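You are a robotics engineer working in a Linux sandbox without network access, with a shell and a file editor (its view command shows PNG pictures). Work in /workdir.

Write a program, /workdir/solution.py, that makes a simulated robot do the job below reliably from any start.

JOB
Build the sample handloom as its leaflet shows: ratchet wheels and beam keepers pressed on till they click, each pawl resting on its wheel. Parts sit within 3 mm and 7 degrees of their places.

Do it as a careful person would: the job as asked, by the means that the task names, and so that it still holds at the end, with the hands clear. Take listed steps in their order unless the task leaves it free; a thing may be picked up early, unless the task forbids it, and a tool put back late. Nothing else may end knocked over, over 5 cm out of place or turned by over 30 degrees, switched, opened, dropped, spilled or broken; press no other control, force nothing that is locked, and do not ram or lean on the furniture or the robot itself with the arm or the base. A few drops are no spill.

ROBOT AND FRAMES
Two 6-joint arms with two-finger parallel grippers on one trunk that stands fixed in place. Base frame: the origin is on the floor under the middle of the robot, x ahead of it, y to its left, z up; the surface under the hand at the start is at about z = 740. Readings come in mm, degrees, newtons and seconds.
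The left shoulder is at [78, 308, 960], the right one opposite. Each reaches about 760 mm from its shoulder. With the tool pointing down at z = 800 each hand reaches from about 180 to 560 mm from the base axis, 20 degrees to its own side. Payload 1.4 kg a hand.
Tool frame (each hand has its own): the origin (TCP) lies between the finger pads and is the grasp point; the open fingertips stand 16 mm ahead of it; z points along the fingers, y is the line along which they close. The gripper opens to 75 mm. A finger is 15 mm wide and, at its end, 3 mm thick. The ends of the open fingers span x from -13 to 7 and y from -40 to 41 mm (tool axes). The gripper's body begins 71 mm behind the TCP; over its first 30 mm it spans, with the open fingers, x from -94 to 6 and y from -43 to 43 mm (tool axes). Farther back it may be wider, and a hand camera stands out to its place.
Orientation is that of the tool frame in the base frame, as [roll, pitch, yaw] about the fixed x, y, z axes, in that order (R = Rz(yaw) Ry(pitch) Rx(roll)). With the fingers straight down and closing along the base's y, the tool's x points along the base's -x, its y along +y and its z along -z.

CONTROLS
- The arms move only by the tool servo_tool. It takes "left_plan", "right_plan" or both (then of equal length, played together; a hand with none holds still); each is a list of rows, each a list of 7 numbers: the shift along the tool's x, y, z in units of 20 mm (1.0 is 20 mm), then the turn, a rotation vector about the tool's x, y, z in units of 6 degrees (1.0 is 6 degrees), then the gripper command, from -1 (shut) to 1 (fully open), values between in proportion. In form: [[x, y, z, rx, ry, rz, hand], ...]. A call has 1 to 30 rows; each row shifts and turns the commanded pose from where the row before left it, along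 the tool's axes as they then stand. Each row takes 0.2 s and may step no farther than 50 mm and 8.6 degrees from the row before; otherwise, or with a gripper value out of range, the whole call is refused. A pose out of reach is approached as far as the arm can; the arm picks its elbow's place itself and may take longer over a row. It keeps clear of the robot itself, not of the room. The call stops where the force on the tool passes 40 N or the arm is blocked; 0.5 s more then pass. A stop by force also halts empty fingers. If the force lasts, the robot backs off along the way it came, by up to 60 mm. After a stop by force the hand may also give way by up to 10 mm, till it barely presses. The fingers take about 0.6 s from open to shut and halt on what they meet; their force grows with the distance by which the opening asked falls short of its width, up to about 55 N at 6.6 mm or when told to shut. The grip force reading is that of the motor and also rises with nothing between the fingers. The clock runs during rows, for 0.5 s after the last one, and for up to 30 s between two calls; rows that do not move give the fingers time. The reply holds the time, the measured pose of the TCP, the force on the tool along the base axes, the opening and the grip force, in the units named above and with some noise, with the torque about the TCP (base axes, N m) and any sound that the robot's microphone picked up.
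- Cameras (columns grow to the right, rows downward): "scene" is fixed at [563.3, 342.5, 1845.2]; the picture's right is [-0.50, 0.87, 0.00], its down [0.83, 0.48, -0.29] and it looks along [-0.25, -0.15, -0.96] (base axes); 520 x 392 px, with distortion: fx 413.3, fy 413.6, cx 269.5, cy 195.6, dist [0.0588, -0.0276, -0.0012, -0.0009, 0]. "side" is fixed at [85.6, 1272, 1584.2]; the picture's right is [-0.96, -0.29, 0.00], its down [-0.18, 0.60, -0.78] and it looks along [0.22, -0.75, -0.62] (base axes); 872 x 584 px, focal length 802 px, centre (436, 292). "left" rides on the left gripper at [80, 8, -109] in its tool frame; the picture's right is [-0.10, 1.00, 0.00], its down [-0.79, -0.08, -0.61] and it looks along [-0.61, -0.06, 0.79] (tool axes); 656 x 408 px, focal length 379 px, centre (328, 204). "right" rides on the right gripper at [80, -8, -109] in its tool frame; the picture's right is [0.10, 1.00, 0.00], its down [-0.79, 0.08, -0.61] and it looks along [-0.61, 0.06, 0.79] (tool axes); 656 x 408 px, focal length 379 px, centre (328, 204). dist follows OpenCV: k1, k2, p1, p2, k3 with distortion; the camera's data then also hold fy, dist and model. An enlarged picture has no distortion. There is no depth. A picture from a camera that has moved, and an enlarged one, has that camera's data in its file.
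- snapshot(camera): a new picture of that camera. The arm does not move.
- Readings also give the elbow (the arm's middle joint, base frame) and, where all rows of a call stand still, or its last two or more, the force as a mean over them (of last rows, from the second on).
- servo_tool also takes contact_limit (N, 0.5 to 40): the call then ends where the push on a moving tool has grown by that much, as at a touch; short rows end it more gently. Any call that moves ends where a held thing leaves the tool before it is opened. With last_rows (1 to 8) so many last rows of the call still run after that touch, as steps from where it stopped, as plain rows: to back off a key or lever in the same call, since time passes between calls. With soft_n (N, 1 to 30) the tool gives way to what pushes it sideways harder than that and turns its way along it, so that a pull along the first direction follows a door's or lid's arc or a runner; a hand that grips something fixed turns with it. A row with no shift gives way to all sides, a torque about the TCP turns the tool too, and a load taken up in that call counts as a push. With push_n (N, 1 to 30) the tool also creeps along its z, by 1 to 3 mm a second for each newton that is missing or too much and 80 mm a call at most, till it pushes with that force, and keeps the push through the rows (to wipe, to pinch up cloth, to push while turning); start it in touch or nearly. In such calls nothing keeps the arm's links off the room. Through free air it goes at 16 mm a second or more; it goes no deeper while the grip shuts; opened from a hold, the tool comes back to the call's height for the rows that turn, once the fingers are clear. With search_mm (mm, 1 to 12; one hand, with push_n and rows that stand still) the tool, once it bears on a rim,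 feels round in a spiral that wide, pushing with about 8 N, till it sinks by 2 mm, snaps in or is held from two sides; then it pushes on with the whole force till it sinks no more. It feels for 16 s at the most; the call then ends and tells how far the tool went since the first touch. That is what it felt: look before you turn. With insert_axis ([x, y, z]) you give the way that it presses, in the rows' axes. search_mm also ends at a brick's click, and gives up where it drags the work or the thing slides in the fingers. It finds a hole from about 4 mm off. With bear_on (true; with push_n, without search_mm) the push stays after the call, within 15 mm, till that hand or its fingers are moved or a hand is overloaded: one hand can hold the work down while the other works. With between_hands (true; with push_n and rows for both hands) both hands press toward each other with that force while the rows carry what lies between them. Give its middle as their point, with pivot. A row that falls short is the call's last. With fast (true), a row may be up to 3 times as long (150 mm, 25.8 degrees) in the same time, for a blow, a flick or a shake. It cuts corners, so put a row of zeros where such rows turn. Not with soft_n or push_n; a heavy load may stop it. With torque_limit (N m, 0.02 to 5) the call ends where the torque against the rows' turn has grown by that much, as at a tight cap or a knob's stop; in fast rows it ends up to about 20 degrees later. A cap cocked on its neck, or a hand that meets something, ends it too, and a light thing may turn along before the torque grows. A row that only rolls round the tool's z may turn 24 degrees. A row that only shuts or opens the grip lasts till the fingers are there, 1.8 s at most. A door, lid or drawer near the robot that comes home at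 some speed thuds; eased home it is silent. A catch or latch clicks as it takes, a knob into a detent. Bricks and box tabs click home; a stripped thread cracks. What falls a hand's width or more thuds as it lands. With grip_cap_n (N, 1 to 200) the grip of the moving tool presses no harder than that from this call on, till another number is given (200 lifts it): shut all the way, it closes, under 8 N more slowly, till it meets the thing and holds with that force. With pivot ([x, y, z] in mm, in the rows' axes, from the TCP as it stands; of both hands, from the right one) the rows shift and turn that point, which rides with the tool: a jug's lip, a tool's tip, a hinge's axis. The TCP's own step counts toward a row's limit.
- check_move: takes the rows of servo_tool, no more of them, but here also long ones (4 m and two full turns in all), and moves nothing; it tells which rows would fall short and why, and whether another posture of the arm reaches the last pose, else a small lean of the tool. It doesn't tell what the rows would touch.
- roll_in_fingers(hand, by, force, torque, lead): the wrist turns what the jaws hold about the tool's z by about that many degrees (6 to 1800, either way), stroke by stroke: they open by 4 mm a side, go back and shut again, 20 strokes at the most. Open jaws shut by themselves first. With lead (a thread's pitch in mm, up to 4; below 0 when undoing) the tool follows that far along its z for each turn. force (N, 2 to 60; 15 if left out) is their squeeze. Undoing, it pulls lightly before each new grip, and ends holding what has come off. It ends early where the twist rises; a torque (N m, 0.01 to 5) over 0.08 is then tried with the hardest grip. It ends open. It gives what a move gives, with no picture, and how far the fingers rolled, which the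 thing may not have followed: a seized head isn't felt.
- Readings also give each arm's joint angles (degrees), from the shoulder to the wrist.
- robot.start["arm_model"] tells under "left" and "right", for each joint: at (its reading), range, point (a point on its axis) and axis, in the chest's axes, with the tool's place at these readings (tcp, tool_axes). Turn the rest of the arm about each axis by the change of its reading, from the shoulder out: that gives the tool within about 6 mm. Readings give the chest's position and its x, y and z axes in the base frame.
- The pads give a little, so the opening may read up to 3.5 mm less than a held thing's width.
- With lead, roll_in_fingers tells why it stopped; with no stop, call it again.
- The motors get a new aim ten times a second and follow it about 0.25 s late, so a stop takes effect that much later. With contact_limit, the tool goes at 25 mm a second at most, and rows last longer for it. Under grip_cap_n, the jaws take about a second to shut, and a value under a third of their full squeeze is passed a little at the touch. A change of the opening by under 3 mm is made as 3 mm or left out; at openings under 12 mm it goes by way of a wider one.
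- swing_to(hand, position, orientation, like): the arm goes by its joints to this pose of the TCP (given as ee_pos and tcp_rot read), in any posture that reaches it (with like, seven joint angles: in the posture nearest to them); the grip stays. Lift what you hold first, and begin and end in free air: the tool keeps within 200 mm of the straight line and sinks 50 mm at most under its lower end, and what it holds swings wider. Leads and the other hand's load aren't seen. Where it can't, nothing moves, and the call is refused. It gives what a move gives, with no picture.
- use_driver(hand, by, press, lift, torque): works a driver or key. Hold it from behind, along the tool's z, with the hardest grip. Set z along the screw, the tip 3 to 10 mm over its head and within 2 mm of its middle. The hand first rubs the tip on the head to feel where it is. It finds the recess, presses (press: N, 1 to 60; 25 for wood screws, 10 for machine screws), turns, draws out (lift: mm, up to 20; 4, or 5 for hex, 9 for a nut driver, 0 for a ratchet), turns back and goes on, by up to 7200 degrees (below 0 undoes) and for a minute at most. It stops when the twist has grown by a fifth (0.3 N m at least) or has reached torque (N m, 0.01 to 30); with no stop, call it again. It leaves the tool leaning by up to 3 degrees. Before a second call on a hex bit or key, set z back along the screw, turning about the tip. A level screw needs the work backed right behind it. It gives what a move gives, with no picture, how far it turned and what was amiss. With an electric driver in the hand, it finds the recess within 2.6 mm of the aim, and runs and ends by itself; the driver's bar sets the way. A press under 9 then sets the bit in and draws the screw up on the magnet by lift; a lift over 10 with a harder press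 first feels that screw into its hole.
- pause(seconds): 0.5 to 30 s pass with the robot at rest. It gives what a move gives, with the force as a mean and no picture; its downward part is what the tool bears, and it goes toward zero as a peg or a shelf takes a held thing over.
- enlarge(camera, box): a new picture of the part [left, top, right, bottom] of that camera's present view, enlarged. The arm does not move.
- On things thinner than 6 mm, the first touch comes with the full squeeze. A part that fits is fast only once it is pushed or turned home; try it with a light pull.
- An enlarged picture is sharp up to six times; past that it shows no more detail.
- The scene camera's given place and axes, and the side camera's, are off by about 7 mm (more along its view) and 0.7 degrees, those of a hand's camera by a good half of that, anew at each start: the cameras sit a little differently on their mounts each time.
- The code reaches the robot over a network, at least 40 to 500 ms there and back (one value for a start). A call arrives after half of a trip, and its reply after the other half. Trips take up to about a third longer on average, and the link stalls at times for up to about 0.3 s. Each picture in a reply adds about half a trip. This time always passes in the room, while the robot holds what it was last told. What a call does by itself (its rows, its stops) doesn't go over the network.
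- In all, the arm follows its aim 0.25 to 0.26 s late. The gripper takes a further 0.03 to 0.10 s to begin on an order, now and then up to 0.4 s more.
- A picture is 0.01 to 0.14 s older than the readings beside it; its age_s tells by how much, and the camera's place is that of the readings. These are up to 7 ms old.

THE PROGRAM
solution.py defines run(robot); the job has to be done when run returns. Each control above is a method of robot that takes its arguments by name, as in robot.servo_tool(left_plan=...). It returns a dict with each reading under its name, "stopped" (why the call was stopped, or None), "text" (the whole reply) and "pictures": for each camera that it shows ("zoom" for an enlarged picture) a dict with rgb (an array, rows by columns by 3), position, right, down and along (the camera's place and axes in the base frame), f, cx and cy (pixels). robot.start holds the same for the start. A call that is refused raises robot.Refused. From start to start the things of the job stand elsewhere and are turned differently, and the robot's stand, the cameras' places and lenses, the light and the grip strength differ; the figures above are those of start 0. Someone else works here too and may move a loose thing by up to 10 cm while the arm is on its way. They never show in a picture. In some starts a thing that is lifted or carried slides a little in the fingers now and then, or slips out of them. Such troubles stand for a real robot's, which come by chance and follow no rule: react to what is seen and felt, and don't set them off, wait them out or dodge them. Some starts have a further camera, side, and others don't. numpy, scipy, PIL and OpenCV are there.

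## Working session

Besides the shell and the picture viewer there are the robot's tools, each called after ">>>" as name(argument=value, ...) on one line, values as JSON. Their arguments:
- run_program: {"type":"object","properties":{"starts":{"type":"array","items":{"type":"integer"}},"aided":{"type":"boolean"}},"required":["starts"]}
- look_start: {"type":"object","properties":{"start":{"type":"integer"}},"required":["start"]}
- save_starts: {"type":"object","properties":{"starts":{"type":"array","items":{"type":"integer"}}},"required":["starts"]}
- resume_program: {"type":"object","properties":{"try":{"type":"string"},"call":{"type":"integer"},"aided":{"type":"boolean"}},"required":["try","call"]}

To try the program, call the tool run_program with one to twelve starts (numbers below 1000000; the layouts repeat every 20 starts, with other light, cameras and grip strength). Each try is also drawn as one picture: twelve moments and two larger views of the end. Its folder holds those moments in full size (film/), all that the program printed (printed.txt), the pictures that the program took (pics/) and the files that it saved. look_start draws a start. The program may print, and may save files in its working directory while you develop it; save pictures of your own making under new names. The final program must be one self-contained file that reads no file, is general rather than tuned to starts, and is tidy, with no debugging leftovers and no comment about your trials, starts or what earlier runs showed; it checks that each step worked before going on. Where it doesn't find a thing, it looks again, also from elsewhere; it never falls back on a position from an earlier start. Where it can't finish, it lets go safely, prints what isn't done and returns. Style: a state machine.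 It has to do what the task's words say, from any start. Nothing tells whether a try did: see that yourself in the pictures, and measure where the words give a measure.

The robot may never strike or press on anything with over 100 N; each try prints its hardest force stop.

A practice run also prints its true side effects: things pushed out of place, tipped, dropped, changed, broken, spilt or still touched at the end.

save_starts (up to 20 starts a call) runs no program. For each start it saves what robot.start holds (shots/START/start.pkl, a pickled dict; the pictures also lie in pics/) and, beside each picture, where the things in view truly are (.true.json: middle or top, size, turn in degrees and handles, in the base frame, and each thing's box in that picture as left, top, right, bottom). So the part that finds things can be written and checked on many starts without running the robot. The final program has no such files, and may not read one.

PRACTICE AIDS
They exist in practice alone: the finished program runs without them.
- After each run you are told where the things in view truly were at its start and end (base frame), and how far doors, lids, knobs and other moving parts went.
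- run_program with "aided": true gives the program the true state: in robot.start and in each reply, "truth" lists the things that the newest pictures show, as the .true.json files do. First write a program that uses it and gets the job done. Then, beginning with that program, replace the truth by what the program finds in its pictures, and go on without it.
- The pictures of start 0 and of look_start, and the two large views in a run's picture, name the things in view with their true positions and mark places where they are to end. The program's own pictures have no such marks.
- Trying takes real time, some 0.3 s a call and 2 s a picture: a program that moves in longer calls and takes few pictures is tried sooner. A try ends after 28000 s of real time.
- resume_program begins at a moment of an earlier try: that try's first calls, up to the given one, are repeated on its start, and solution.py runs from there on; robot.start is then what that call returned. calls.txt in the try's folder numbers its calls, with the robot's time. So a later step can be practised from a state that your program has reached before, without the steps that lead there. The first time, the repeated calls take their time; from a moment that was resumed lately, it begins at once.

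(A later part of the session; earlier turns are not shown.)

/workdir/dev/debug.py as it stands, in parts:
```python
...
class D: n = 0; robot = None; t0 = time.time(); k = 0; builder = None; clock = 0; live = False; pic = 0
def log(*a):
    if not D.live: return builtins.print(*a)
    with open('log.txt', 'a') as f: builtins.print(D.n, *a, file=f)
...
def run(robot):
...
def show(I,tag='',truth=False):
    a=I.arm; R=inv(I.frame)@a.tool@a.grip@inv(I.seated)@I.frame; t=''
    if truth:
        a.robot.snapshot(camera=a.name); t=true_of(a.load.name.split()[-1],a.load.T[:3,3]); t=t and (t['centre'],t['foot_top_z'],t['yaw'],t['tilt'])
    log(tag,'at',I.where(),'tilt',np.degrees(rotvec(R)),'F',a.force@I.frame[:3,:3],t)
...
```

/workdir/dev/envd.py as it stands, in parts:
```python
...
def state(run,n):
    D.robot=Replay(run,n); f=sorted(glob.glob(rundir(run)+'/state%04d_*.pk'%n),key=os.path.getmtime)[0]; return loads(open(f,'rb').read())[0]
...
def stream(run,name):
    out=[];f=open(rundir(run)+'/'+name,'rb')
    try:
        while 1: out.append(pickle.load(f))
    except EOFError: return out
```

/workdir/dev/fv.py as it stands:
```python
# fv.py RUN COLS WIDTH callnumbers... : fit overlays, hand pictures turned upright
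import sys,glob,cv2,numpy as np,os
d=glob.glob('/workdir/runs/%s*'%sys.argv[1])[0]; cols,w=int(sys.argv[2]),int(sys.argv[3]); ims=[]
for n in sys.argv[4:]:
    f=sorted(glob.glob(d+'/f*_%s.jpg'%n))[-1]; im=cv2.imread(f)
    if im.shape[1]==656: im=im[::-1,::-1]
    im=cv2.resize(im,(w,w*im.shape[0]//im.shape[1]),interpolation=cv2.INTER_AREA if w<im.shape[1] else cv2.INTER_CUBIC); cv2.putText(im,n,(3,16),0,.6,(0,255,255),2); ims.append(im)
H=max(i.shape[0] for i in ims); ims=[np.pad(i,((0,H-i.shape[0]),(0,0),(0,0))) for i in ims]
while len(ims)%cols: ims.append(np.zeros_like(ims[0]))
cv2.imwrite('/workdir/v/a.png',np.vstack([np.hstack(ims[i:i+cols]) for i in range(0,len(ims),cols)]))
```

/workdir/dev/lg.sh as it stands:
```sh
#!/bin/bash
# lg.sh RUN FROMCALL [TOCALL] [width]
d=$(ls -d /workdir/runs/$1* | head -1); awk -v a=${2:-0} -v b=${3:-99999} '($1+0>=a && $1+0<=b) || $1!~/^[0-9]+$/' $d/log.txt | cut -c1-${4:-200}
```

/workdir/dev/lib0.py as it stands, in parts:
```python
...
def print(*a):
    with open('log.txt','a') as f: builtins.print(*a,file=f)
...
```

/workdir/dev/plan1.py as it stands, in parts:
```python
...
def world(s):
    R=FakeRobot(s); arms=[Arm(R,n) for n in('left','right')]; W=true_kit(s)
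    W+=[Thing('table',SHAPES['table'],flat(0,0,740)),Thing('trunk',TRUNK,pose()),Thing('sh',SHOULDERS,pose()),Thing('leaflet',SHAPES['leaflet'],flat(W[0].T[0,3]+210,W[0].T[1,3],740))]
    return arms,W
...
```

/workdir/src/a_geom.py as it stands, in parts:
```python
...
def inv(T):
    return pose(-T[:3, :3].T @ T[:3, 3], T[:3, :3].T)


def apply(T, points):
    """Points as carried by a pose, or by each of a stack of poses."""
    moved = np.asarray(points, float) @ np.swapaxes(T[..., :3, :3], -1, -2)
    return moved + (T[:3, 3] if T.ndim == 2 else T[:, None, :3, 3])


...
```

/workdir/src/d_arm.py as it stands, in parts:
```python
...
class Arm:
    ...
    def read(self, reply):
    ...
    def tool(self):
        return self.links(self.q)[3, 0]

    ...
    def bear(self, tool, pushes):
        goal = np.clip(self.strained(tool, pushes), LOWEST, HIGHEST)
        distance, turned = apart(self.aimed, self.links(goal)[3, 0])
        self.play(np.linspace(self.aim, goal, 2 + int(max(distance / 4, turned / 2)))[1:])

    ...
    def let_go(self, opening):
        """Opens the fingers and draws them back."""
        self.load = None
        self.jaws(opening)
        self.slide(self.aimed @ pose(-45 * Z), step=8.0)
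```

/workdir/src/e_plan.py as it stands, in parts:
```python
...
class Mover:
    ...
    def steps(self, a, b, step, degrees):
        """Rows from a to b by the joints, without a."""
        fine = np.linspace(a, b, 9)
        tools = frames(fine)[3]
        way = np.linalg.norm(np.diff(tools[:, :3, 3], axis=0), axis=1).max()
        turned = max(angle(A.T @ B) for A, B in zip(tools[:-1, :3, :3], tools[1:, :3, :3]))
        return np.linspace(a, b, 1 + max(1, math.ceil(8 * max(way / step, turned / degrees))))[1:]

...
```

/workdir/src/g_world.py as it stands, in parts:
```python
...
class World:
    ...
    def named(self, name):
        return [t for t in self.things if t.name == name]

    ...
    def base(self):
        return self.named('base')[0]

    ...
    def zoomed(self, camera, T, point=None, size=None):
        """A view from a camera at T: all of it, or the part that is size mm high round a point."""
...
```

```bash
cd /workdir && dev/lg.sh 032 0 9999 200 | grep "^[0-9]" | sed 's/  */ /g' | cut -c1-170
```

```text
904 == choose wheel clock 0 real 0
904 == plan keeper clock 0 real 0
904 == spot keeper clock 0 real 2
908 fit 116 sc 64 cam [-6.2 1.3 2.2] 0.3 | keeper 1.00/69 [ 2.4 -1.7 -0.5] 0.8 | fittings tray 0.85/158 [ 1.2 -1. 0. ] 0.4 0.2s
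910 fit 117 sc 64 cam [-0.2 -0.2 -0.2] 0.2 | keeper 0.94/71 [ 0.1 0. -0.4] 0.5 | fittings tray 0.82/159 [0.1 0. 0. ] 0.0 0.2s
910 == grasp keeper clock 1158 real 9
917 == weigh keeper clock 1167 real 14
918 fit 118 sc 58 cam [ 0. -1.2 0.9] 0.3 | fittings tray 0.83/160 [-0.2 0.6 0. ] 0.0 | keeper 0.92/48 [ 0.8 -0.3 -0.1] 0.6 0.2s
918 == plan keeper clock 1167 real 15
918 == put_down keeper clock 1167 real 17
920 fit 119 sc 133 cam [-4.5 -2. -0.8] 0.7 | fittings tray 0.76/164 [1.4 1.3 0. ] 0.1 | base 0.99/159 [-0.4 0. 0. ] 0.1 | plain side 1.00/48 | rail 0.96/79 | keeper 0.85/
927 == plan keeper clock 1180 real 27
927 == spot keeper clock 1180 real 27
931 fit 120 sc 124 cam [ 0.6 1.6 -0.9] 0.5 | keeper 1.00/78 [-1.7 -1.8 -0.2] 1.0 | fittings tray 0.64/107 [ 0.3 -0.8 0. ] 0.2 | base 1.00/141 | plain side 0.57/49 | rail 
936 fit 121 sc 114 cam [ 0.5 0.8 -0.7] 0.6 | keeper 1.00/80 [-0.1 0. -0.2] 0.6 | fittings tray 0.63/123 [-0.2 -0.1 0. ] 0.0 | base 0.99/135 | plain side 0.95/37 | rail 0.
936 == grasp keeper clock 1197 real 34
943 == weigh keeper clock 1205 real 38
944 fit 122 sc 110 cam [ 0.6 1. -1.3] 0.3 | fittings tray 0.66/151 [ 0.1 -0.2 0. ] 0.0 | base 0.99/142 [-0.4 -0.3 0. ] 0.1 | plain side 0.93/29 | rail 1.00/27 | keeper 0.
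944 == plan keeper clock 1205 real 38
944 == carry keeper clock 1205 real 39
946 fit 123 sc 204 cam [-1.5 -0.1 0.4] 0.1 | fittings tray 1.00/6 [-0.1 -0.5 0. ] 0.1 | base 0.83/42 [1. 0.7 0. ] 0.2 | plain side 0.95/78 | pinned side 0.77/82 | post 0.
947 == insert keeper clock 1218 real 50
951 fit 124 sc 576 cam [0.2 0.7 0.9] 0.4 | fittings tray 0.00/1 [-0. -0.1 0. ] 0.0 | base 0.79/109 [0.5 0.6 0. ] 0.1 | frame tray 0.93/110 | plain side 0.94/88 | pinned s
951 measure shift [-0.8 -0.1 -0. ] at [ 4.3 1.9 28.2] tilt [ 0.2 -11.6 0.1] F [-0.5 0.7 1. ] 
954 hover [-1 -1] at [ 3.6 -0.6 26. ] tilt [ -0.1 -11.8 -0.1] F [ 1.1 1.5 -0.2] 
955 L at [ 3.6 -1.5 20.6] tilt [ -0.2 -12. 0.1] F [ 0.1 -3.4 -0.1] 
956 L at [ 3.9 0.6 19. ] tilt [ 0. -11.9 0. ] F [ 1.3 1.4 -0.2] 
957 L at [ 3.6 0.8 16.3] tilt [ 0.1 -11.9 0. ] F [ 0.1 -0.9 0.8] 
958 L at [ 4. 0.2 12.8] tilt [ 0. -11.9 0. ] F [-0.5 -0.3 1.3] 
959 L at [ 2.8 -1.4 9. ] tilt [ 0. -0.7 0.1] F [-1.3 -1.5 -0.8] 
960 L at [ 2.2 -0.1 6.4] tilt [-0.1 -0.6 0.2] F [-0.4 0.5 0.4] 
961 L at [2. 0.2 2.1] tilt [ 0.1 -0.7 0.1] F [0.7 0.3 0.5] 
962 L at [1.9 1.1 0.5] tilt [ 0.3 -0.9 0.1] F [ 1.3 -0.2 1.3] 
963 L at [ 1.8 1.2 -1.7] tilt [ 0.3 -1. 0. ] F [ 1.2 -0.2 1.2] 
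964 L at [ 1.7 1.1 -3.6] tilt [ 0.3 -1.1 -0.1] F [0.9 0.8 2.6] 
964 ATTEMPT keeper True
965 B12 at [ 4.1 0.1 -4.3] tilt [-0.2 -1.1 -0.1] F [-0.3 0.6 11.3] 
966 TEXT ['heard: snap'] {'stopped': None, 'heard': 'snap'}
966 B17 at [ 4.4 -0.4 -5.3] tilt [-0.2 -0.7 -0.1] F [-0.4 2.3 16.1] 
966 == release keeper clock 1236 real 70
967 B2 at [ 3.9 -0.2 -4.5] tilt [ 0.1 -0.3 0.1] F [-1.7 2. 2. ] 
969 == check keeper clock 1241 real 73
972 fit 125 sc 618 cam [ 0. 0.3 -0.6] 0.2 | keeper 0.79/192 [-1.4 -0.1 -0.2] 1.4 | fittings tray 1.00/6 [-0.1 -0.6 0. ] 0.1 | base 0.63/189 | frame tray 0.90/162 | plain 
972 placed 1.3 1.4
972 play plai[-0.3 0.1 0. ] pinn[ 0.2 -0.4 -0. ] post[-0.2 0.3 0. ] post[ 0.3 -0.4 -0. ] rail[ 0. -0.7 0. ] clot[-0. 0.4 0. ] warp[0.2 0.6 0. ] whee[-0. -0.2 0. ] keep[ 0
972 == choose keeper clock 1241 real 76
972 == plan keeper clock 1241 real 76
972 == spot keeper clock 1241 real 77
976 fit 126 sc 61 cam [-5.5 -0. -0.4] 0.3 | keeper 1.00/73 [ 2.6 -0.3 -0.6] 1.4 | fittings tray 0.78/165 [ 1.4 -0.1 0. ] 0.1 0.1s
979 fit 127 sc 64 cam [ 0.2 -0.2 -0.1] 0.2 | keeper 1.00/77 [ 0.3 0.3 -0.5] 0.8 | fittings tray 0.73/165 [-0.1 0.3 0. ] 0.1 0.2s
979 == grasp keeper clock 1257 real 83
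987 == weigh keeper clock 1266 real 89
988 fit 128 sc 48 cam [ 0.5 0.3 -0.3] 0.1 | fittings tray 0.53/165 [-0.1 -0.1 0. ] 0.1 | keeper 0.83/72 [ 2.9 0.5 -0.8] 2.8 0.1s
988 == plan keeper clock 1266 real 89
988 == carry keeper clock 1266 real 90
990 fit 129 sc 267 cam [-0.2 -2. -1.2] 0.2 | base 0.65/65 [-0.2 1.3 0. ] 0.1 | frame tray 0.50/2 [ 0. -0.1 0. ] 0.0 | plain side 0.94/121 | pinned side 0.78/130 | post 0.
990 == insert keeper clock 1270 real 94
994 fit 130 sc 490 cam [-2.2 -1.9 -0.2] 0.2 | fittings tray 0.76/158 [-0.8 1.8 0. ] 0.3 | base 0.73/132 [ 0.1 -1.5 0. ] 0.0 | frame tray 0.77/26 | plain side 0.94/109 | p
994 measure shift [-0.9 -0.1 -0. ] at [-3.8 -1.1 27.2] tilt [-0.3 12.1 0. ] F [-6.2 4.8 -1.1] 
996 hover [ 1 -1] at [-3.1 -0.3 26.1] tilt [-0.1 11.9 -0. ] F [ 0.7 -0.1 -1.1] 
997 L at [-6.6 1.1 26. ] tilt [ 0.3 12.5 -0. ] F [0.3 0.8 1. ] 
998 L at [-6.5 1.6 19.9] tilt [ 0.3 12.7 -0. ] F [-0.5 0.1 1. ] 
999 L at [-6.2 1.7 13.6] tilt [ 0.3 12.5 -0. ] F [-0.5 -0.2 0.7] 
1000 L at [-6.8 1.3 12.6] tilt [ 0.3 12.6 -0. ] F [-2. 1.9 4.5] 
1001 L at [-5.3 1.1 12.9] tilt [0.3 1.4 0.1] F [ 5. -2.7 4.7] 
1002 L at [-5.6 0.9 12.8] tilt [0.3 1.4 0.1] F [0.8 0.1 7.4] 
1003 B4[0.6 0. ] at [-2.1 0.5 7.6] tilt [-0.3 -0.7 0. ] F [ 1.3 -1. 0.9] 
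1004 L at [-2.8 0.9 -1.9] tilt [-0. 0.3 0. ] F [-2.6 1.6 0.4] 
1005 L at [-3.3 0.8 -2.1] tilt [0.4 1. 0.1] F [-2.8 2.9 3.6] 
1006 L at [-3.4 0.8 -2.6] tilt [0.4 1. 0.1] F [-1.2 1. 4.7] 
1007 L at [-3.5 1.1 -3. ] tilt [0.5 1.2 0.1] F [-0.1 -0.1 7.8] 
1008 L at [-3.7 1. -3.3] tilt [0.5 1.3 0.1] F [-2.2 -0.1 8.2] 
1008 ATTEMPT keeper True
1009 B12 at [-2. 1.2 -3.9] tilt [-0.2 -0.3 0. ] F [ 0.4 0.8 13. ] 
1010 TEXT ['heard: snap'] {'stopped': None, 'heard': 'snap'}
1010 B17 at [-1.2 0.8 -5.4] tilt [-0.1 0. -0.2] F [ 3.7 -2.3 14.8] 
1010 == release keeper clock 1294 real 109
1011 B2 at [-2.6 0.8 -3.4] tilt [-0.2 0.5 -0. ] F [-0. -1.7 0.3] 
1013 == check keeper clock 1300 real 112
1015 fit 131 sc 489 cam [-0.8 1.3 0. ] 0.2 | keeper 0.90/73 [-1.5 0.4 -1.2] 1.1 | fittings tray 0.80/159 [-0.1 -0.1 0. ] 0.1 | base 0.66/159 | frame tray 0.91/11 | plain 
1015 placed 2.1 1.1
1015 play plai[0.2 0.1 0. ] pinn[ 0.1 -0.6 0. ] post[ 0.2 0.3 -0. ] post[ 0.1 -0.2 0. ] rail[ 0. -0.5 0. ] rail[ 0.4 -0.9 0. ] clot[-0.3 0.1 0. ] warp[0. 0.3 0. ] keep[-0
1015 == choose keeper clock 1300 real 114
1015 == plan keeper clock 1300 real 114
1015 == spot keeper clock 1300 real 117
1018 fit 132 sc 61 cam [-2.6 1.1 -0.6] 0.4 | keeper 0.99/74 [ 4. 0.1 -0.5] 0.3 | fittings tray 0.77/162 [ 1. -0.9 0. ] 0.3 0.1s
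1021 fit 133 sc 65 cam [ 0.7 -0.3 -0.1] 0.1 | keeper 0.99/75 [ 0.3 0.1 -0.3] 0.3 | fittings tray 0.78/162 [-0.2 0.2 0. ] 0.0 0.1s
1021 == grasp keeper clock 1310 real 121
1027 == weigh keeper clock 1318 real 124
1028 fit 134 sc 34 cam [-0.4 -0.6 0.8] 0.3 | fittings tray 0.42/163 [0.1 0.1 0. ] 0.3 | keeper 0.89/45 [ 1.9 -0. -0.1] 0.3 0.1s
1028 == plan keeper clock 1318 real 126
1028 == put_down keeper clock 1318 real 127
1030 fit 135 sc 11 cam [ 0.4 0.4 -0. ] 0.0 | fittings tray 0.03/160 [-0.1 -0.2 0. ] 0.0 | keeper 0.45/53 [ 1.4 -0.1 -0.7] 0.5 0.1s
1032 STOPPED stopped in row 4 (right hand): the arm was blocked; the commanded pose is now the measured one
1032 TEXT ['stops so far: 1', 'stopped in row 4 (right hand): the arm was blocked; the commanded pose is now the measured one'] {'stopped': 'stopped in row 4 (right hand)
1032 SETBACK the right arm was stopped: stopped in row 4 (right hand): the arm was blocked; the commanded pose is now the measured one
1032 Traceback (most recent call last):
1032 END clock 1327 real 139
```

View /workdir/runs/032_start0/film.png

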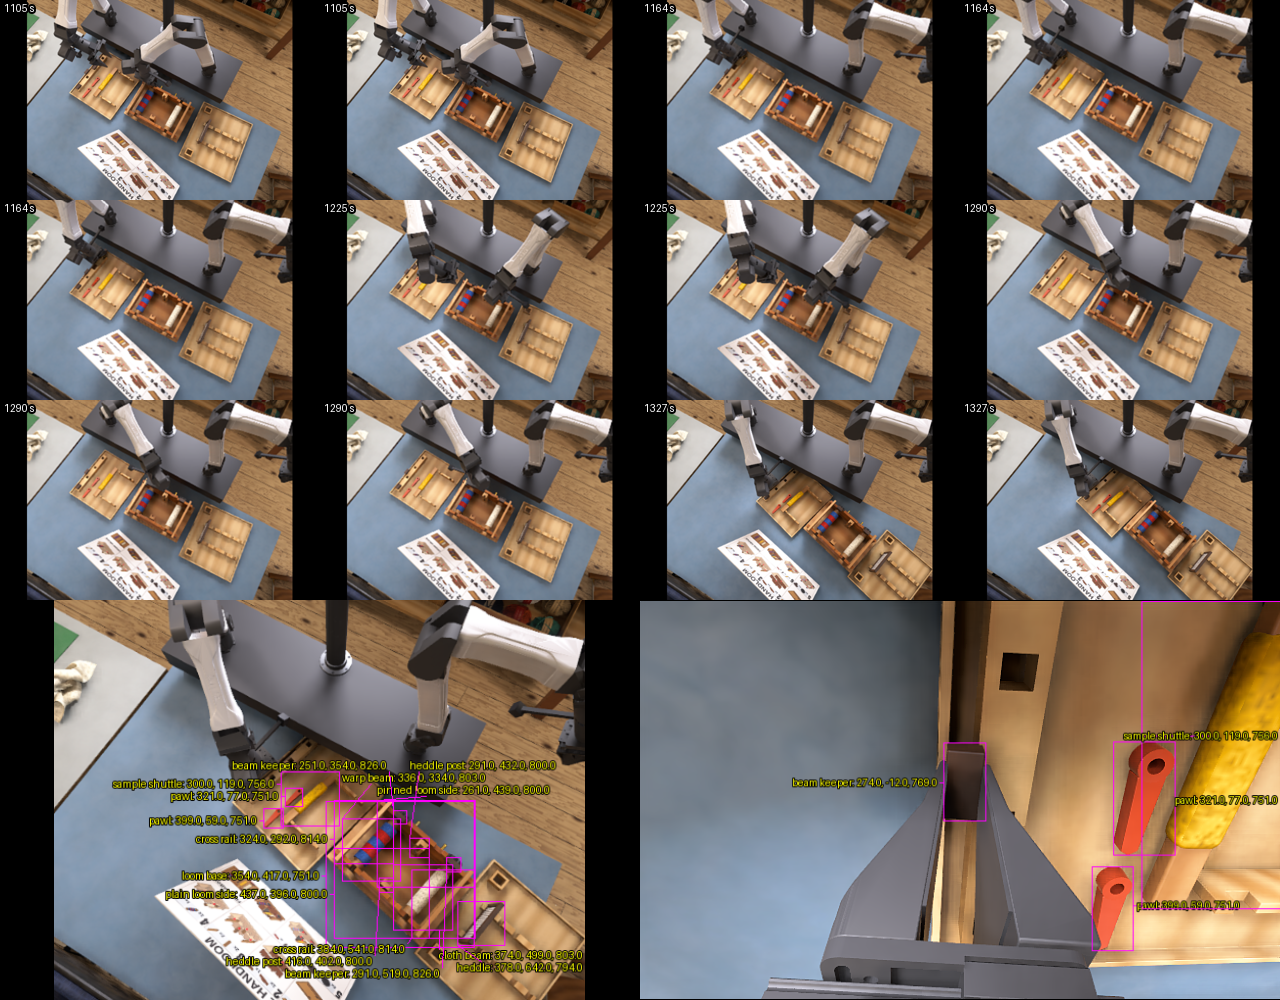

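```bash
cd /workdir
cat > dev/x9.py <<'E'
def EXPERIMENT(b,name):
    w=b.world; ks=w.named('keeper'); ks[2].name='junk keeper'
    [p for p in b.steps[3] if not p.done][0].done=True
    b.run(getattr(b,name))
E
python3 dev/mk.py resume=032_start0:1015_choose exp=dev/x9.py
```

```text
resume 032_start0 state1015_choose.pk
1984 lines
```

>>> resume_program(try="032_start0", call=1015)

```text
start 0: the program ran to its end; ended at 1405 s after 79 calls; force stops 0; side effects: sampler keeper3 is still touched; picture: runs/033_start0/film.png
truly, at the start (base frame, mm): loom base middle [345.0, 172.0, 751.0], turned -89.0 degrees; pinned loom side middle [328.0, 560.0, 801.0], turned 3.0 degrees; cross rail middle [330.0, 512.0, 771.0], turned 3.0 degrees; cloth beam middle [358.0, -59.0, 772.0], turned -93.0 degrees; pawl middle [380.0, -223.0, 751.0], turned -3.0 degrees; heddle post middle [215.0, 397.0, 804.0], turned -87.0 degrees; plain loom side middle [325.0, 614.0, 801.0], turned 3.0 degrees; cross rail middle [333.0, 470.0, 771.0], turned 3.0 degrees; warp beam middle [355.0, -123.0, 772.0], turned -93.0 degrees; pawl middle [458.0, -227.0, 751.0], turned -3.0 degrees; heddle post middle [459.0, 411.0, 804.0], turned -87.0 degrees; heddle middle [335.0, 428.0, 794.0], turned 3.0 degrees; sample shuttle middle [352.0, -171.0, 755.0], turned -93.0 degrees; beam keeper middle [201.0, -278.0, 760.0], turned 171.0 degrees; beam keeper middle [312.0, -267.0, 764.0], turned -3.0 degrees; beam keeper middle [356.0, -289.0, 765.0], turned -3.0 degrees
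truly, at the end (base frame, mm): loom base middle [346.0, 172.0, 751.0], turned -89.0 degrees; pinned loom side middle [250.0, 170.0, 801.0], turned -89.0 degrees; cross rail middle [343.0, 301.0, 814.0], turned 1.0 degrees; cloth beam middle [345.0, 257.0, 803.0], turned -89.0 degrees; pawl middle [380.0, -223.0, 751.0], turned -3.0 degrees; heddle post middle [410.0, 174.0, 800.0], turned -89.0 degrees; plain loom side middle [431.0, 174.0, 800.0], turned -89.0 degrees; cross rail middle [348.0, 44.0, 814.0], turned 1.0 degrees; warp beam middle [349.0, 87.0, 803.0], turned -89.0 degrees; pawl middle [458.0, -227.0, 751.0], turned -3.0 degrees; heddle post middle [281.0, 171.0, 800.0], turned 91.0 degrees; heddle middle [335.0, 428.0, 794.0], turned 3.0 degrees; sample shuttle middle [352.0, -171.0, 755.0], turned -93.0 degrees; beam keeper middle [259.0, 255.0, 826.0], turned 91.0 degrees; beam keeper middle [262.0, 86.0, 826.0], turned 91.0 degrees; beam keeper middle [356.0, -289.0, 764.0], turned -3.0 degrees
ped: stopped in row 6 (right hand): the arm was blocked; the commanded pose is now the measured one
```

```bash
cd /workdir && dev/lg.sh 033 0 9999 200 | grep "^[0-9]" | sed 's/  */ /g' | cut -c1-150; python3 dev/fv.py 033 3 520 $(ls runs/033_start0/f0*.jpg | tail -3 | sed 's/.*_//; s/.jpg//')
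```

```text
1015 == choose keeper clock 0 real 0
1015 == plan keeper clock 0 real 0
1015 == spot keeper clock 0 real 0
1018 fit 132 sc 55 cam [-4.9 0.1 -0. ] 0.5 | keeper 1.00/53 [ 3.1 -0.1 -0.5] 1.4 | fittings tray 0.85/157 [ 1.2 -0.2 0. ] 0.3 0.2s
1021 fit 133 sc 70 cam [0.2 0.6 0.6] 0.2 | keeper 1.00/67 [ 0.2 -0.2 -0.4] 0.7 | fittings tray 0.92/156 [-0.1 -0.3 0. ] 0.0 0.1s
1021 == grasp keeper clock 1307 real 4
1027 == weigh keeper clock 1315 real 6
1028 fit 134 sc 71 cam [ 0.3 -0.6 -0.4] 0.1 | fittings tray 0.94/162 [-0.1 0.3 0. ] 0.1 | keeper 0.99/69 [ 1.7 -0.5 -2.1] 1.2 0.1s
1028 == plan keeper clock 1315 real 7
1028 == carry keeper clock 1315 real 7
1030 fit 135 sc 283 cam [-0.2 -2.4 -2.9] 0.3 | base 0.74/31 [0.6 1.3 0. ] 0.0 | frame tray 0.89/47 [-0.8 0.3 0. ] 0.2 | plain side 0.90/123 | pinned s
1031 == insert keeper clock 1326 real 14
1037 fit 136 sc 630 cam [-2.9 -2.2 0.5] 0.2 | fittings tray 0.85/124 [-0.2 -1.1 0. ] 0.1 | base 0.82/216 [-0.5 -1.4 0. ] 0.0 | frame tray 0.83/48 | pl
1037 measure shift [-0.9 -0. -0. ] at [-4. -1. 28.8] tilt [ 0.1 12.8 0.2] F [-3.3 5.6 -2.1] 
1042 hover [ 1 -1] at [-3.6 -0.7 24.7] tilt [-0.2 11.8 -0.1] F [ 2.7 -4.9 0.2] 
1043 L at [-4.1 -0. 22. ] tilt [-0.1 11.9 -0. ] F [ 2. -2.2 -0.6] 
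1044 L at [-3.8 0.9 20.7] tilt [-0. 12. -0.1] F [-0.6 -0.1 0.6] 
1045 L at [-3.5 -0.8 16.3] tilt [-0.1 11.9 -0. ] F [0. 0.1 0.7] 
1046 L at [-3.6 -0.8 15.9] tilt [-0.1 11.9 -0. ] F [ 3.7 -4.9 0.1] 
1047 L at [-3.4 -0.4 16. ] tilt [-0.1 11.9 -0. ] F [ 0.7 -0.6 2.6] 
1048 L at [-4.5 -0.5 16.2] tilt [ 0.1 12.5 -0.4] F [-1.5 6.8 6. ] 
1049 B4[0.8 0. ] at [-2.5 0.2 15.2] tilt [ 0.1 12. -0.4] F [ 0.6 -2.9 4.2] 
1050 B4[1.4 0. ] at [-1.2 1.4 14.9] tilt [ 0.3 11.8 -0.5] F [-0.4 -1.3 3.7] 
1051 B4[2.1 0. ] at [-0.5 2. 14.9] tilt [ 0.3 11.8 -0.7] F [-1.8 0.5 4.8] 
1052 B4[2.7 0. ] at [-0.2 2.2 14.8] tilt [ 0.3 11.6 -0.9] F [-2.4 1.7 5.1] 
1053 B4[3.4 0. ] at [ 0.1 2.4 14.7] tilt [ 0.5 11.5 -0.9] F [-3.4 1.7 6.2] 
1054 B4[4. 0.] at [ 0.1 2.7 14.8] tilt [ 0.4 11.4 -1.1] F [-5.9 4.9 5.2] 
1055 B4[4.7 0. ] at [ 0.6 2.8 14.4] tilt [ 0.5 11.4 -1.1] F [-3.8 1.7 5.6] 
1056 L at [-1.7 -0. 14.2] tilt [-0.3 1.8 0. ] F [ 3.8 -5.1 3.2] 
1057 L at [-2.1 -0.4 14. ] tilt [-0.2 1.8 0.1] F [-0.4 1.4 8.2] 
1058 L at [-1.8 0.2 13.9] tilt [ 0.2 2.1 -0. ] F [ 0.9 -0.3 9.6] 
1059 B4[-0.7 -0. ] at [-2.3 -1.3 14.5] tilt [-0.4 0.5 -0. ] F [-0.2 1.7 3.9] 
1060 L at [-2.7 -1. 14.6] tilt [ 0.3 0.7 -0.2] F [0.1 1.5 4.9] 
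1061 L at [-3.1 -0.9 14. ] tilt [ 0.4 0.9 -0.3] F [-1.7 3.8 8.6] 
1062 L at [-2.9 -0.6 13.8] tilt [ 0.5 1.2 -0.3] F [-0.2 1.9 11.4] 
1063 B4[0.7 0. ] at [-1.5 -0.1 14.2] tilt [ 0.5 -0. -0.4] F [-4.4 6.5 5.5] 
1064 B4[1.2 0. ] at [-0.2 0.9 13.8] tilt [ 0.2 -0.5 -0.6] F [-2. 3.6 3.4] 
1065 B4[1.8 0. ] at [ 0.7 1.5 13.7] tilt [ 0.1 -0.6 -0.6] F [ 0.3 -3.3 4.2] 
1066 B4[2.4 0. ] at [ 0.8 1.8 14. ] tilt [ 0.5 -0.4 -0.7] F [-3.8 3.4 6. ] 
1067 B4[2.9 0. ] at [ 1.3 1.9 13.2] tilt [ 0.5 -0.5 -0.8] F [-2.5 -0.6 5.4] 
1068 B4[3.5 0. ] at [ 1.6 2.1 13.3] tilt [ 0.5 -0.5 -0.8] F [-3.1 1.1 5.6] 
1069 B4[4. 0.] at [ 3.6 2.3 13.5] tilt [ 0.4 -0.9 -0.7] F [-2. -2.4 4.8] 
1070 L at [ 0.9 1.6 14.2] tilt [ 0.7 1.4 -0.1] F [ 3.5 -4.5 3.9] 
1071 L at [ 0.6 1.6 14. ] tilt [ 0.9 1.7 -0.1] F [ 1.7 -1.6 6.9] 
1072 L at [ 0.2 1.5 13.7] tilt [ 0.9 1.8 -0.2] F [-0.1 0.1 9.8] 
1072 ATTEMPT keeper False
1073 B0 at [-0.1 1.3 14.6] tilt [ 0.2 0.6 -0.2] F [ 2.9 -3.5 -0. ] 
1074 L at [ 1.7 -0.3 22.9] tilt [-0.3 0. 0.1] F [ 2.9 -3.7 -1. ] 
1080 fit 137 sc 631 cam [ 0.1 0.2 -0.1] 0.3 | fittings tray 0.86/132 [-0.1 0.2 0. ] 0.0 | base 0.75/207 [-0. -0. 0.] 0.0 | frame tray 0.85/47 | plain 
1080 measure shift [-0.5 0. -0. ] at [-3.2 -0.1 29.5] tilt [ 0.1 10.9 -0.1] F [-6. 9.5 -0.6] 
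1081 hover [ 1 -1] at [-4.1 -1.1 27.6] tilt [ 0.3 11.8 0. ] F [-2.1 2. 0.4] 
1082 L at [-6.1 0.2 27.4] tilt [ 0.8 12.2 0.2] F [-3.8 7.9 1.3] 
1083 L at [-5.2 0.8 20.5] tilt [ 0.8 12.2 0.1] F [-1.2 0. 1.2] 
1084 L at [-4.5 1.1 12.4] tilt [ 0.9 12.2 0. ] F [-3.7 4.9 -0.5] 
1085 L at [-4.4 0.8 3.6] tilt [ 0.6 0.9 -0.3] F [ 6.9 -10.4 -1.4] 
1086 L at [-4.9 0.6 -1.3] tilt [ 0.5 0.8 -0.3] F [-0.5 3.3 2.2] 
1087 L at [-5. 0.7 -1.6] tilt [ 0.5 0.9 -0.5] F [-3.1 5.7 5.6] 
1088 L at [-4.7 1.2 -1.9] tilt [ 0.8 1.2 -0.6] F [ 0.5 -0.4 7.6] 
1089 L at [-5.4 0.7 -2.3] tilt [ 0.8 1.2 -0.5] F [ 5. -5. 7.2] 
1089 ATTEMPT keeper True
1090 B12 at [-2.5 1. -3.3] tilt [ 0.3 -0.6 -0.7] F [-3.9 6. 12.1] 
1091 B17 at [ 0.3 2.5 -5.1] tilt [ 0.5 -0.6 -0.6] F [-1.1 1.5 16.4] 
1092 B22 at [ 1.8 1.7 -7.3] tilt [ 0. -0.9 -0.6] F [ 1.3 -1. 19.5] 
1093 B28 at [ 4.5 -0.9 -14.3] tilt [-0.4 -1.2 -0.7] F [-0.3 0.5 26.4] 
1094 STOPPED stopped in row 6 (right hand): the arm was blocked; the commanded pose is now the measured one
1094 TEXT ['stops so far: 1', 'stopped in row 6 (right hand): the arm was blocked; the commanded pose is now the measured one'] {'stopped': 'stopped i
1094 SETBACK the right arm was stopped: stopped in row 6 (right hand): the arm was blocked; the commanded pose is now the measured one
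1094 Traceback (most recent call last):
1094 END clock 1405 real 78
```

View /workdir/v/a.png

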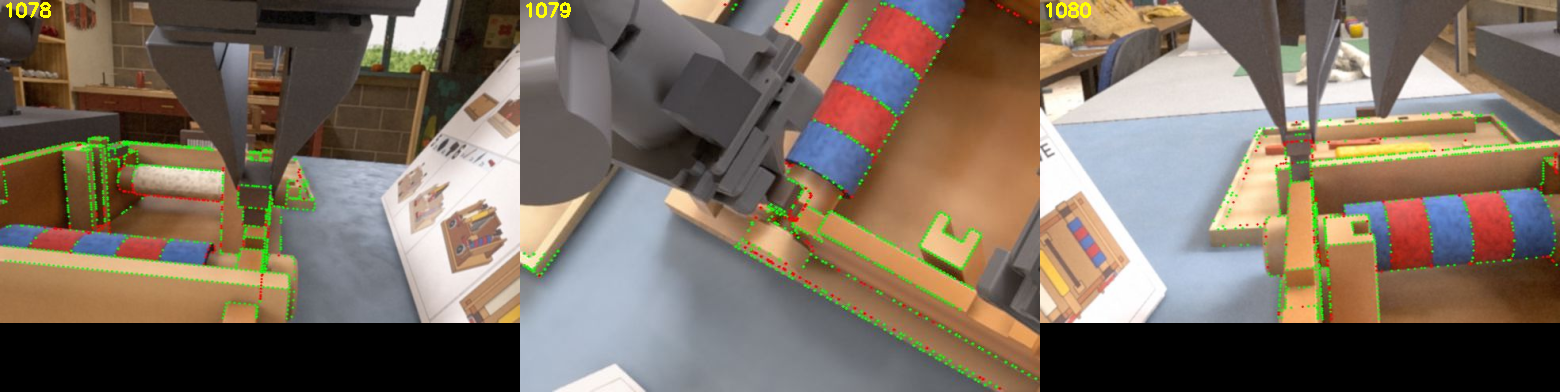

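```bash
cd /workdir && ls runs/033_start0/film | tail; python3 -c "
import cv2
im=cv2.imread('runs/033_start0/film.png'); print(im.shape); cv2.imwrite('v/a.png',im[600:])"
```

```text
02_1205s.png
03_1205s.png
04_1205s.png
05_1270s.png
06_1270s.png
07_1338s.png
08_1338s.png
09_1338s.png
10_1405s.png
11_1405s.png
(1000, 1280, 3)
```

View /workdir/v/a.png

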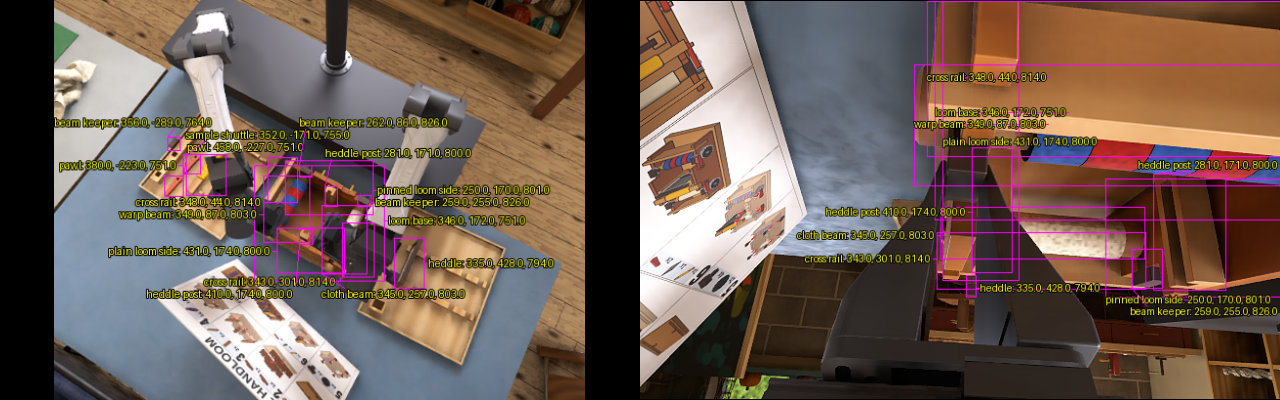

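```bash
cd /workdir && cat > dev/t.py <<'E'
exec(open('/workdir/dev/envd.py').read())
J=stream('033','joints.pk'); print({h:[j for j in J if j[0]<=1089 and j[1]==h][-1][2][-1].round(4).tolist() for h in('left','right')})
b=state('033',1031); I=b.insertion; print((inv(b.world.base.T)@I.tool((0,0),0)), I.arm.grip)
E
python3 dev/t.py; python3 dev/t.py | head -1 > /tmp/aims; cat > dev/x9.py <<E
AIMS=$(cat /tmp/aims)
def zz(w,tag,p):
    for a in w.arms:
        v=w.zoomed(a.name,a.tool@a.mount,p,60); cv2.imwrite('z_%s_%s.jpg'%(tag,a.name),(255*(v.rgb[:,:,::-1]/255)**.7).astype(np.uint8))
    log(tag,[(t['centre'],t['tilt']) for t in D.robot.truth if 'keeper' in t['name'] or 'plain' in t['name']])
def EXPERIMENT(b,name):
    w=b.world; I=b.insertion; a=I.arm
    for x in w.arms: x.read(D.robot.start); x.aim=np.array(AIMS[x.name])
    I.leaning[:]=False; p=apply(I.seated,(0,0,0)); show(I,'start'); zz(w,'a',p)
    I.bear(12); I.bear(17); zz(w,'b',p)
    I.bear(2); a.let_go(25); zz(w,'c',p)
    v=w.zoomed('scene',w.overhead,p,60); cv2.imwrite('z_d.jpg',(255*(v.rgb[:,:,::-1]/255)**.7).astype(np.uint8))
E
python3 dev/mk.py resume=033_start0:1031_insert exp=dev/x9.py; cat dev/zv.py
```

```text
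{'left': [4.2531, 21.7702, 91.9524, 70.8673, -41.1603, -91.0482], 'right': [40.8033, 57.6171, 57.0851, 48.985, 22.5461, 42.1757]}
[[ 0.9  0.  -0.5 95.2]
 [ 0.  -1.   0.  85.2]
 [-0.5 -0.  -0.9 86.9]
 [ 0.   0.   0.   1. ]] [[-0.9 -0.  -0.5  1.1]
 [-0.   1.  -0.   0.3]
 [ 0.5 -0.  -0.9 23.2]
 [ 0.   0.   0.   1. ]]
resume 033_start0 state1031_insert.pk
1992 lines
# zv.py RUN COLS WIDTH [glob] : montage of z_*.jpg
import sys,glob,cv2,numpy as np,os
d=glob.glob('/workdir/runs/%s*'%sys.argv[1])[0]; cols,w=int(sys.argv[2]),int(sys.argv[3]); ims=[]
for f in sorted(glob.glob(d+'/z_%s.jpg'%(sys.argv[4] if len(sys.argv)>4 else '*'))):
    im=cv2.imread(f)
    if 'scene' not in f: im=im[::-1,::-1]
    im=cv2.resize(im,(w,w*im.shape[0]//im.shape[1]),interpolation=cv2.INTER_AREA); cv2.putText(im,os.path.basename(f)[2:-4],(3,16),0,.6,(0,255,255),2); ims.append(im)
H=max(i.shape[0] for i in ims); ims=[np.pad(i,((0,H-i.shape[0]),(0,0),(0,0))) for i in ims]
while len(ims)%cols: ims.append(np.zeros_like(ims[0]))
cv2.imwrite('/workdir/v/a.png',np.vstack([np.hstack(ims[i:i+cols]) for i in range(0,len(ims),cols)]))
```

>>> resume_program(try="033_start0", call=1089, aided=true)

```text
start 0: the program ran to its end; ended at 1407 s after 12 calls; force stops 0; side effects: none; picture: runs/034_start0/film.png
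truly, at the start (base frame, mm): loom base middle [345.0, 172.0, 751.0], turned -89.0 degrees; pinned loom side middle [328.0, 560.0, 801.0], turned 3.0 degrees; cross rail middle [330.0, 512.0, 771.0], turned 3.0 degrees; cloth beam middle [358.0, -59.0, 772.0], turned -93.0 degrees; pawl middle [380.0, -223.0, 751.0], turned -3.0 degrees; heddle post middle [215.0, 397.0, 804.0], turned -87.0 degrees; plain loom side middle [325.0, 614.0, 801.0], turned 3.0 degrees; cross rail middle [333.0, 470.0, 771.0], turned 3.0 degrees; warp beam middle [355.0, -123.0, 772.0], turned -93.0 degrees; pawl middle [458.0, -227.0, 751.0], turned -3.0 degrees; heddle post middle [459.0, 411.0, 804.0], turned -87.0 degrees; heddle middle [335.0, 428.0, 794.0], turned 3.0 degrees; sample shuttle middle [352.0, -171.0, 755.0], turned -93.0 degrees; beam keeper middle [201.0, -278.0, 760.0], turned 171.0 degrees; beam keeper middle [312.0, -267.0, 764.0], turned -3.0 degrees; beam keeper middle [356.0, -289.0, 765.0], turned -3.0 degrees
truly, at the end (base frame, mm): loom base middle [346.0, 172.0, 751.0], turned -89.0 degrees; pinned loom side middle [250.0, 170.0, 800.0], turned -89.0 degrees; cross rail middle [343.0, 300.0, 814.0], turned 1.0 degrees; cloth beam middle [345.0, 257.0, 803.0], turned -89.0 degrees; pawl middle [380.0, -223.0, 751.0], turned -3.0 degrees; heddle post middle [410.0, 174.0, 800.0], turned -89.0 degrees; plain loom side middle [431.0, 174.0, 800.0], turned -89.0 degrees; cross rail middle [348.0, 44.0, 814.0], turned 1.0 degrees; warp beam middle [349.0, 87.0, 803.0], turned -89.0 degrees; pawl middle [458.0, -227.0, 751.0], turned -3.0 degrees; heddle post middle [281.0, 171.0, 800.0], turned 91.0 degrees; heddle middle [335.0, 428.0, 794.0], turned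 3.0 degrees; sample shuttle middle [352.0, -171.0, 755.0], turned -93.0 degrees; beam keeper middle [259.0, 255.0, 826.0], turned 91.0 degrees; beam keeper middle [262.0, 86.0, 826.0], turned 91.0 degrees; beam keeper middle [356.0, -289.0, 764.0], turned -3.0 degrees
```

```bash
cd /workdir && dev/lg.sh 034 0 9999 200 | grep "^[0-9]" | sed 's/  */ /g' | cut -c1-150; python3 dev/zv.py 034 4 390
```

```text
1031 start at [-6. 2.9 -1.7] tilt [ 0.7 1.7 -0.6] F [ 6.6 -5.5 6.7] 
1033 a [([431.0, 174.0, 800.0], 0), ([259.0, 255.0, 826.0], 0), ([262.0, 86.0, 826.0], 0), ([356.0, -289.0, 764.0], 0)]
1034 B12 at [-3.2 3.2 -2.6] tilt [ 0.2 -0.3 -0.6] F [-1.6 1.6 12.9] 
1035 B17 at [-0.4 4.2 -4.2] tilt [ 0.4 -0.6 -0.6] F [ 1.8 -3.6 15.8] 
1037 b [([431.0, 174.0, 800.0], 0), ([259.0, 255.0, 826.0], 0), ([262.0, 86.0, 826.0], 0), ([356.0, -289.0, 764.0], 0)]
1038 B2 at [-3.6 4.2 -0.7] tilt [ 0.4 0.6 -0. ] F [ 1.5 -1.7 1.5] 
1042 c [([431.0, 174.0, 800.0], 0), ([259.0, 255.0, 826.0], 0), ([262.0, 86.0, 826.0], 0), ([356.0, -289.0, 764.0], 0)]
1043 END clock 1407 real 15
```

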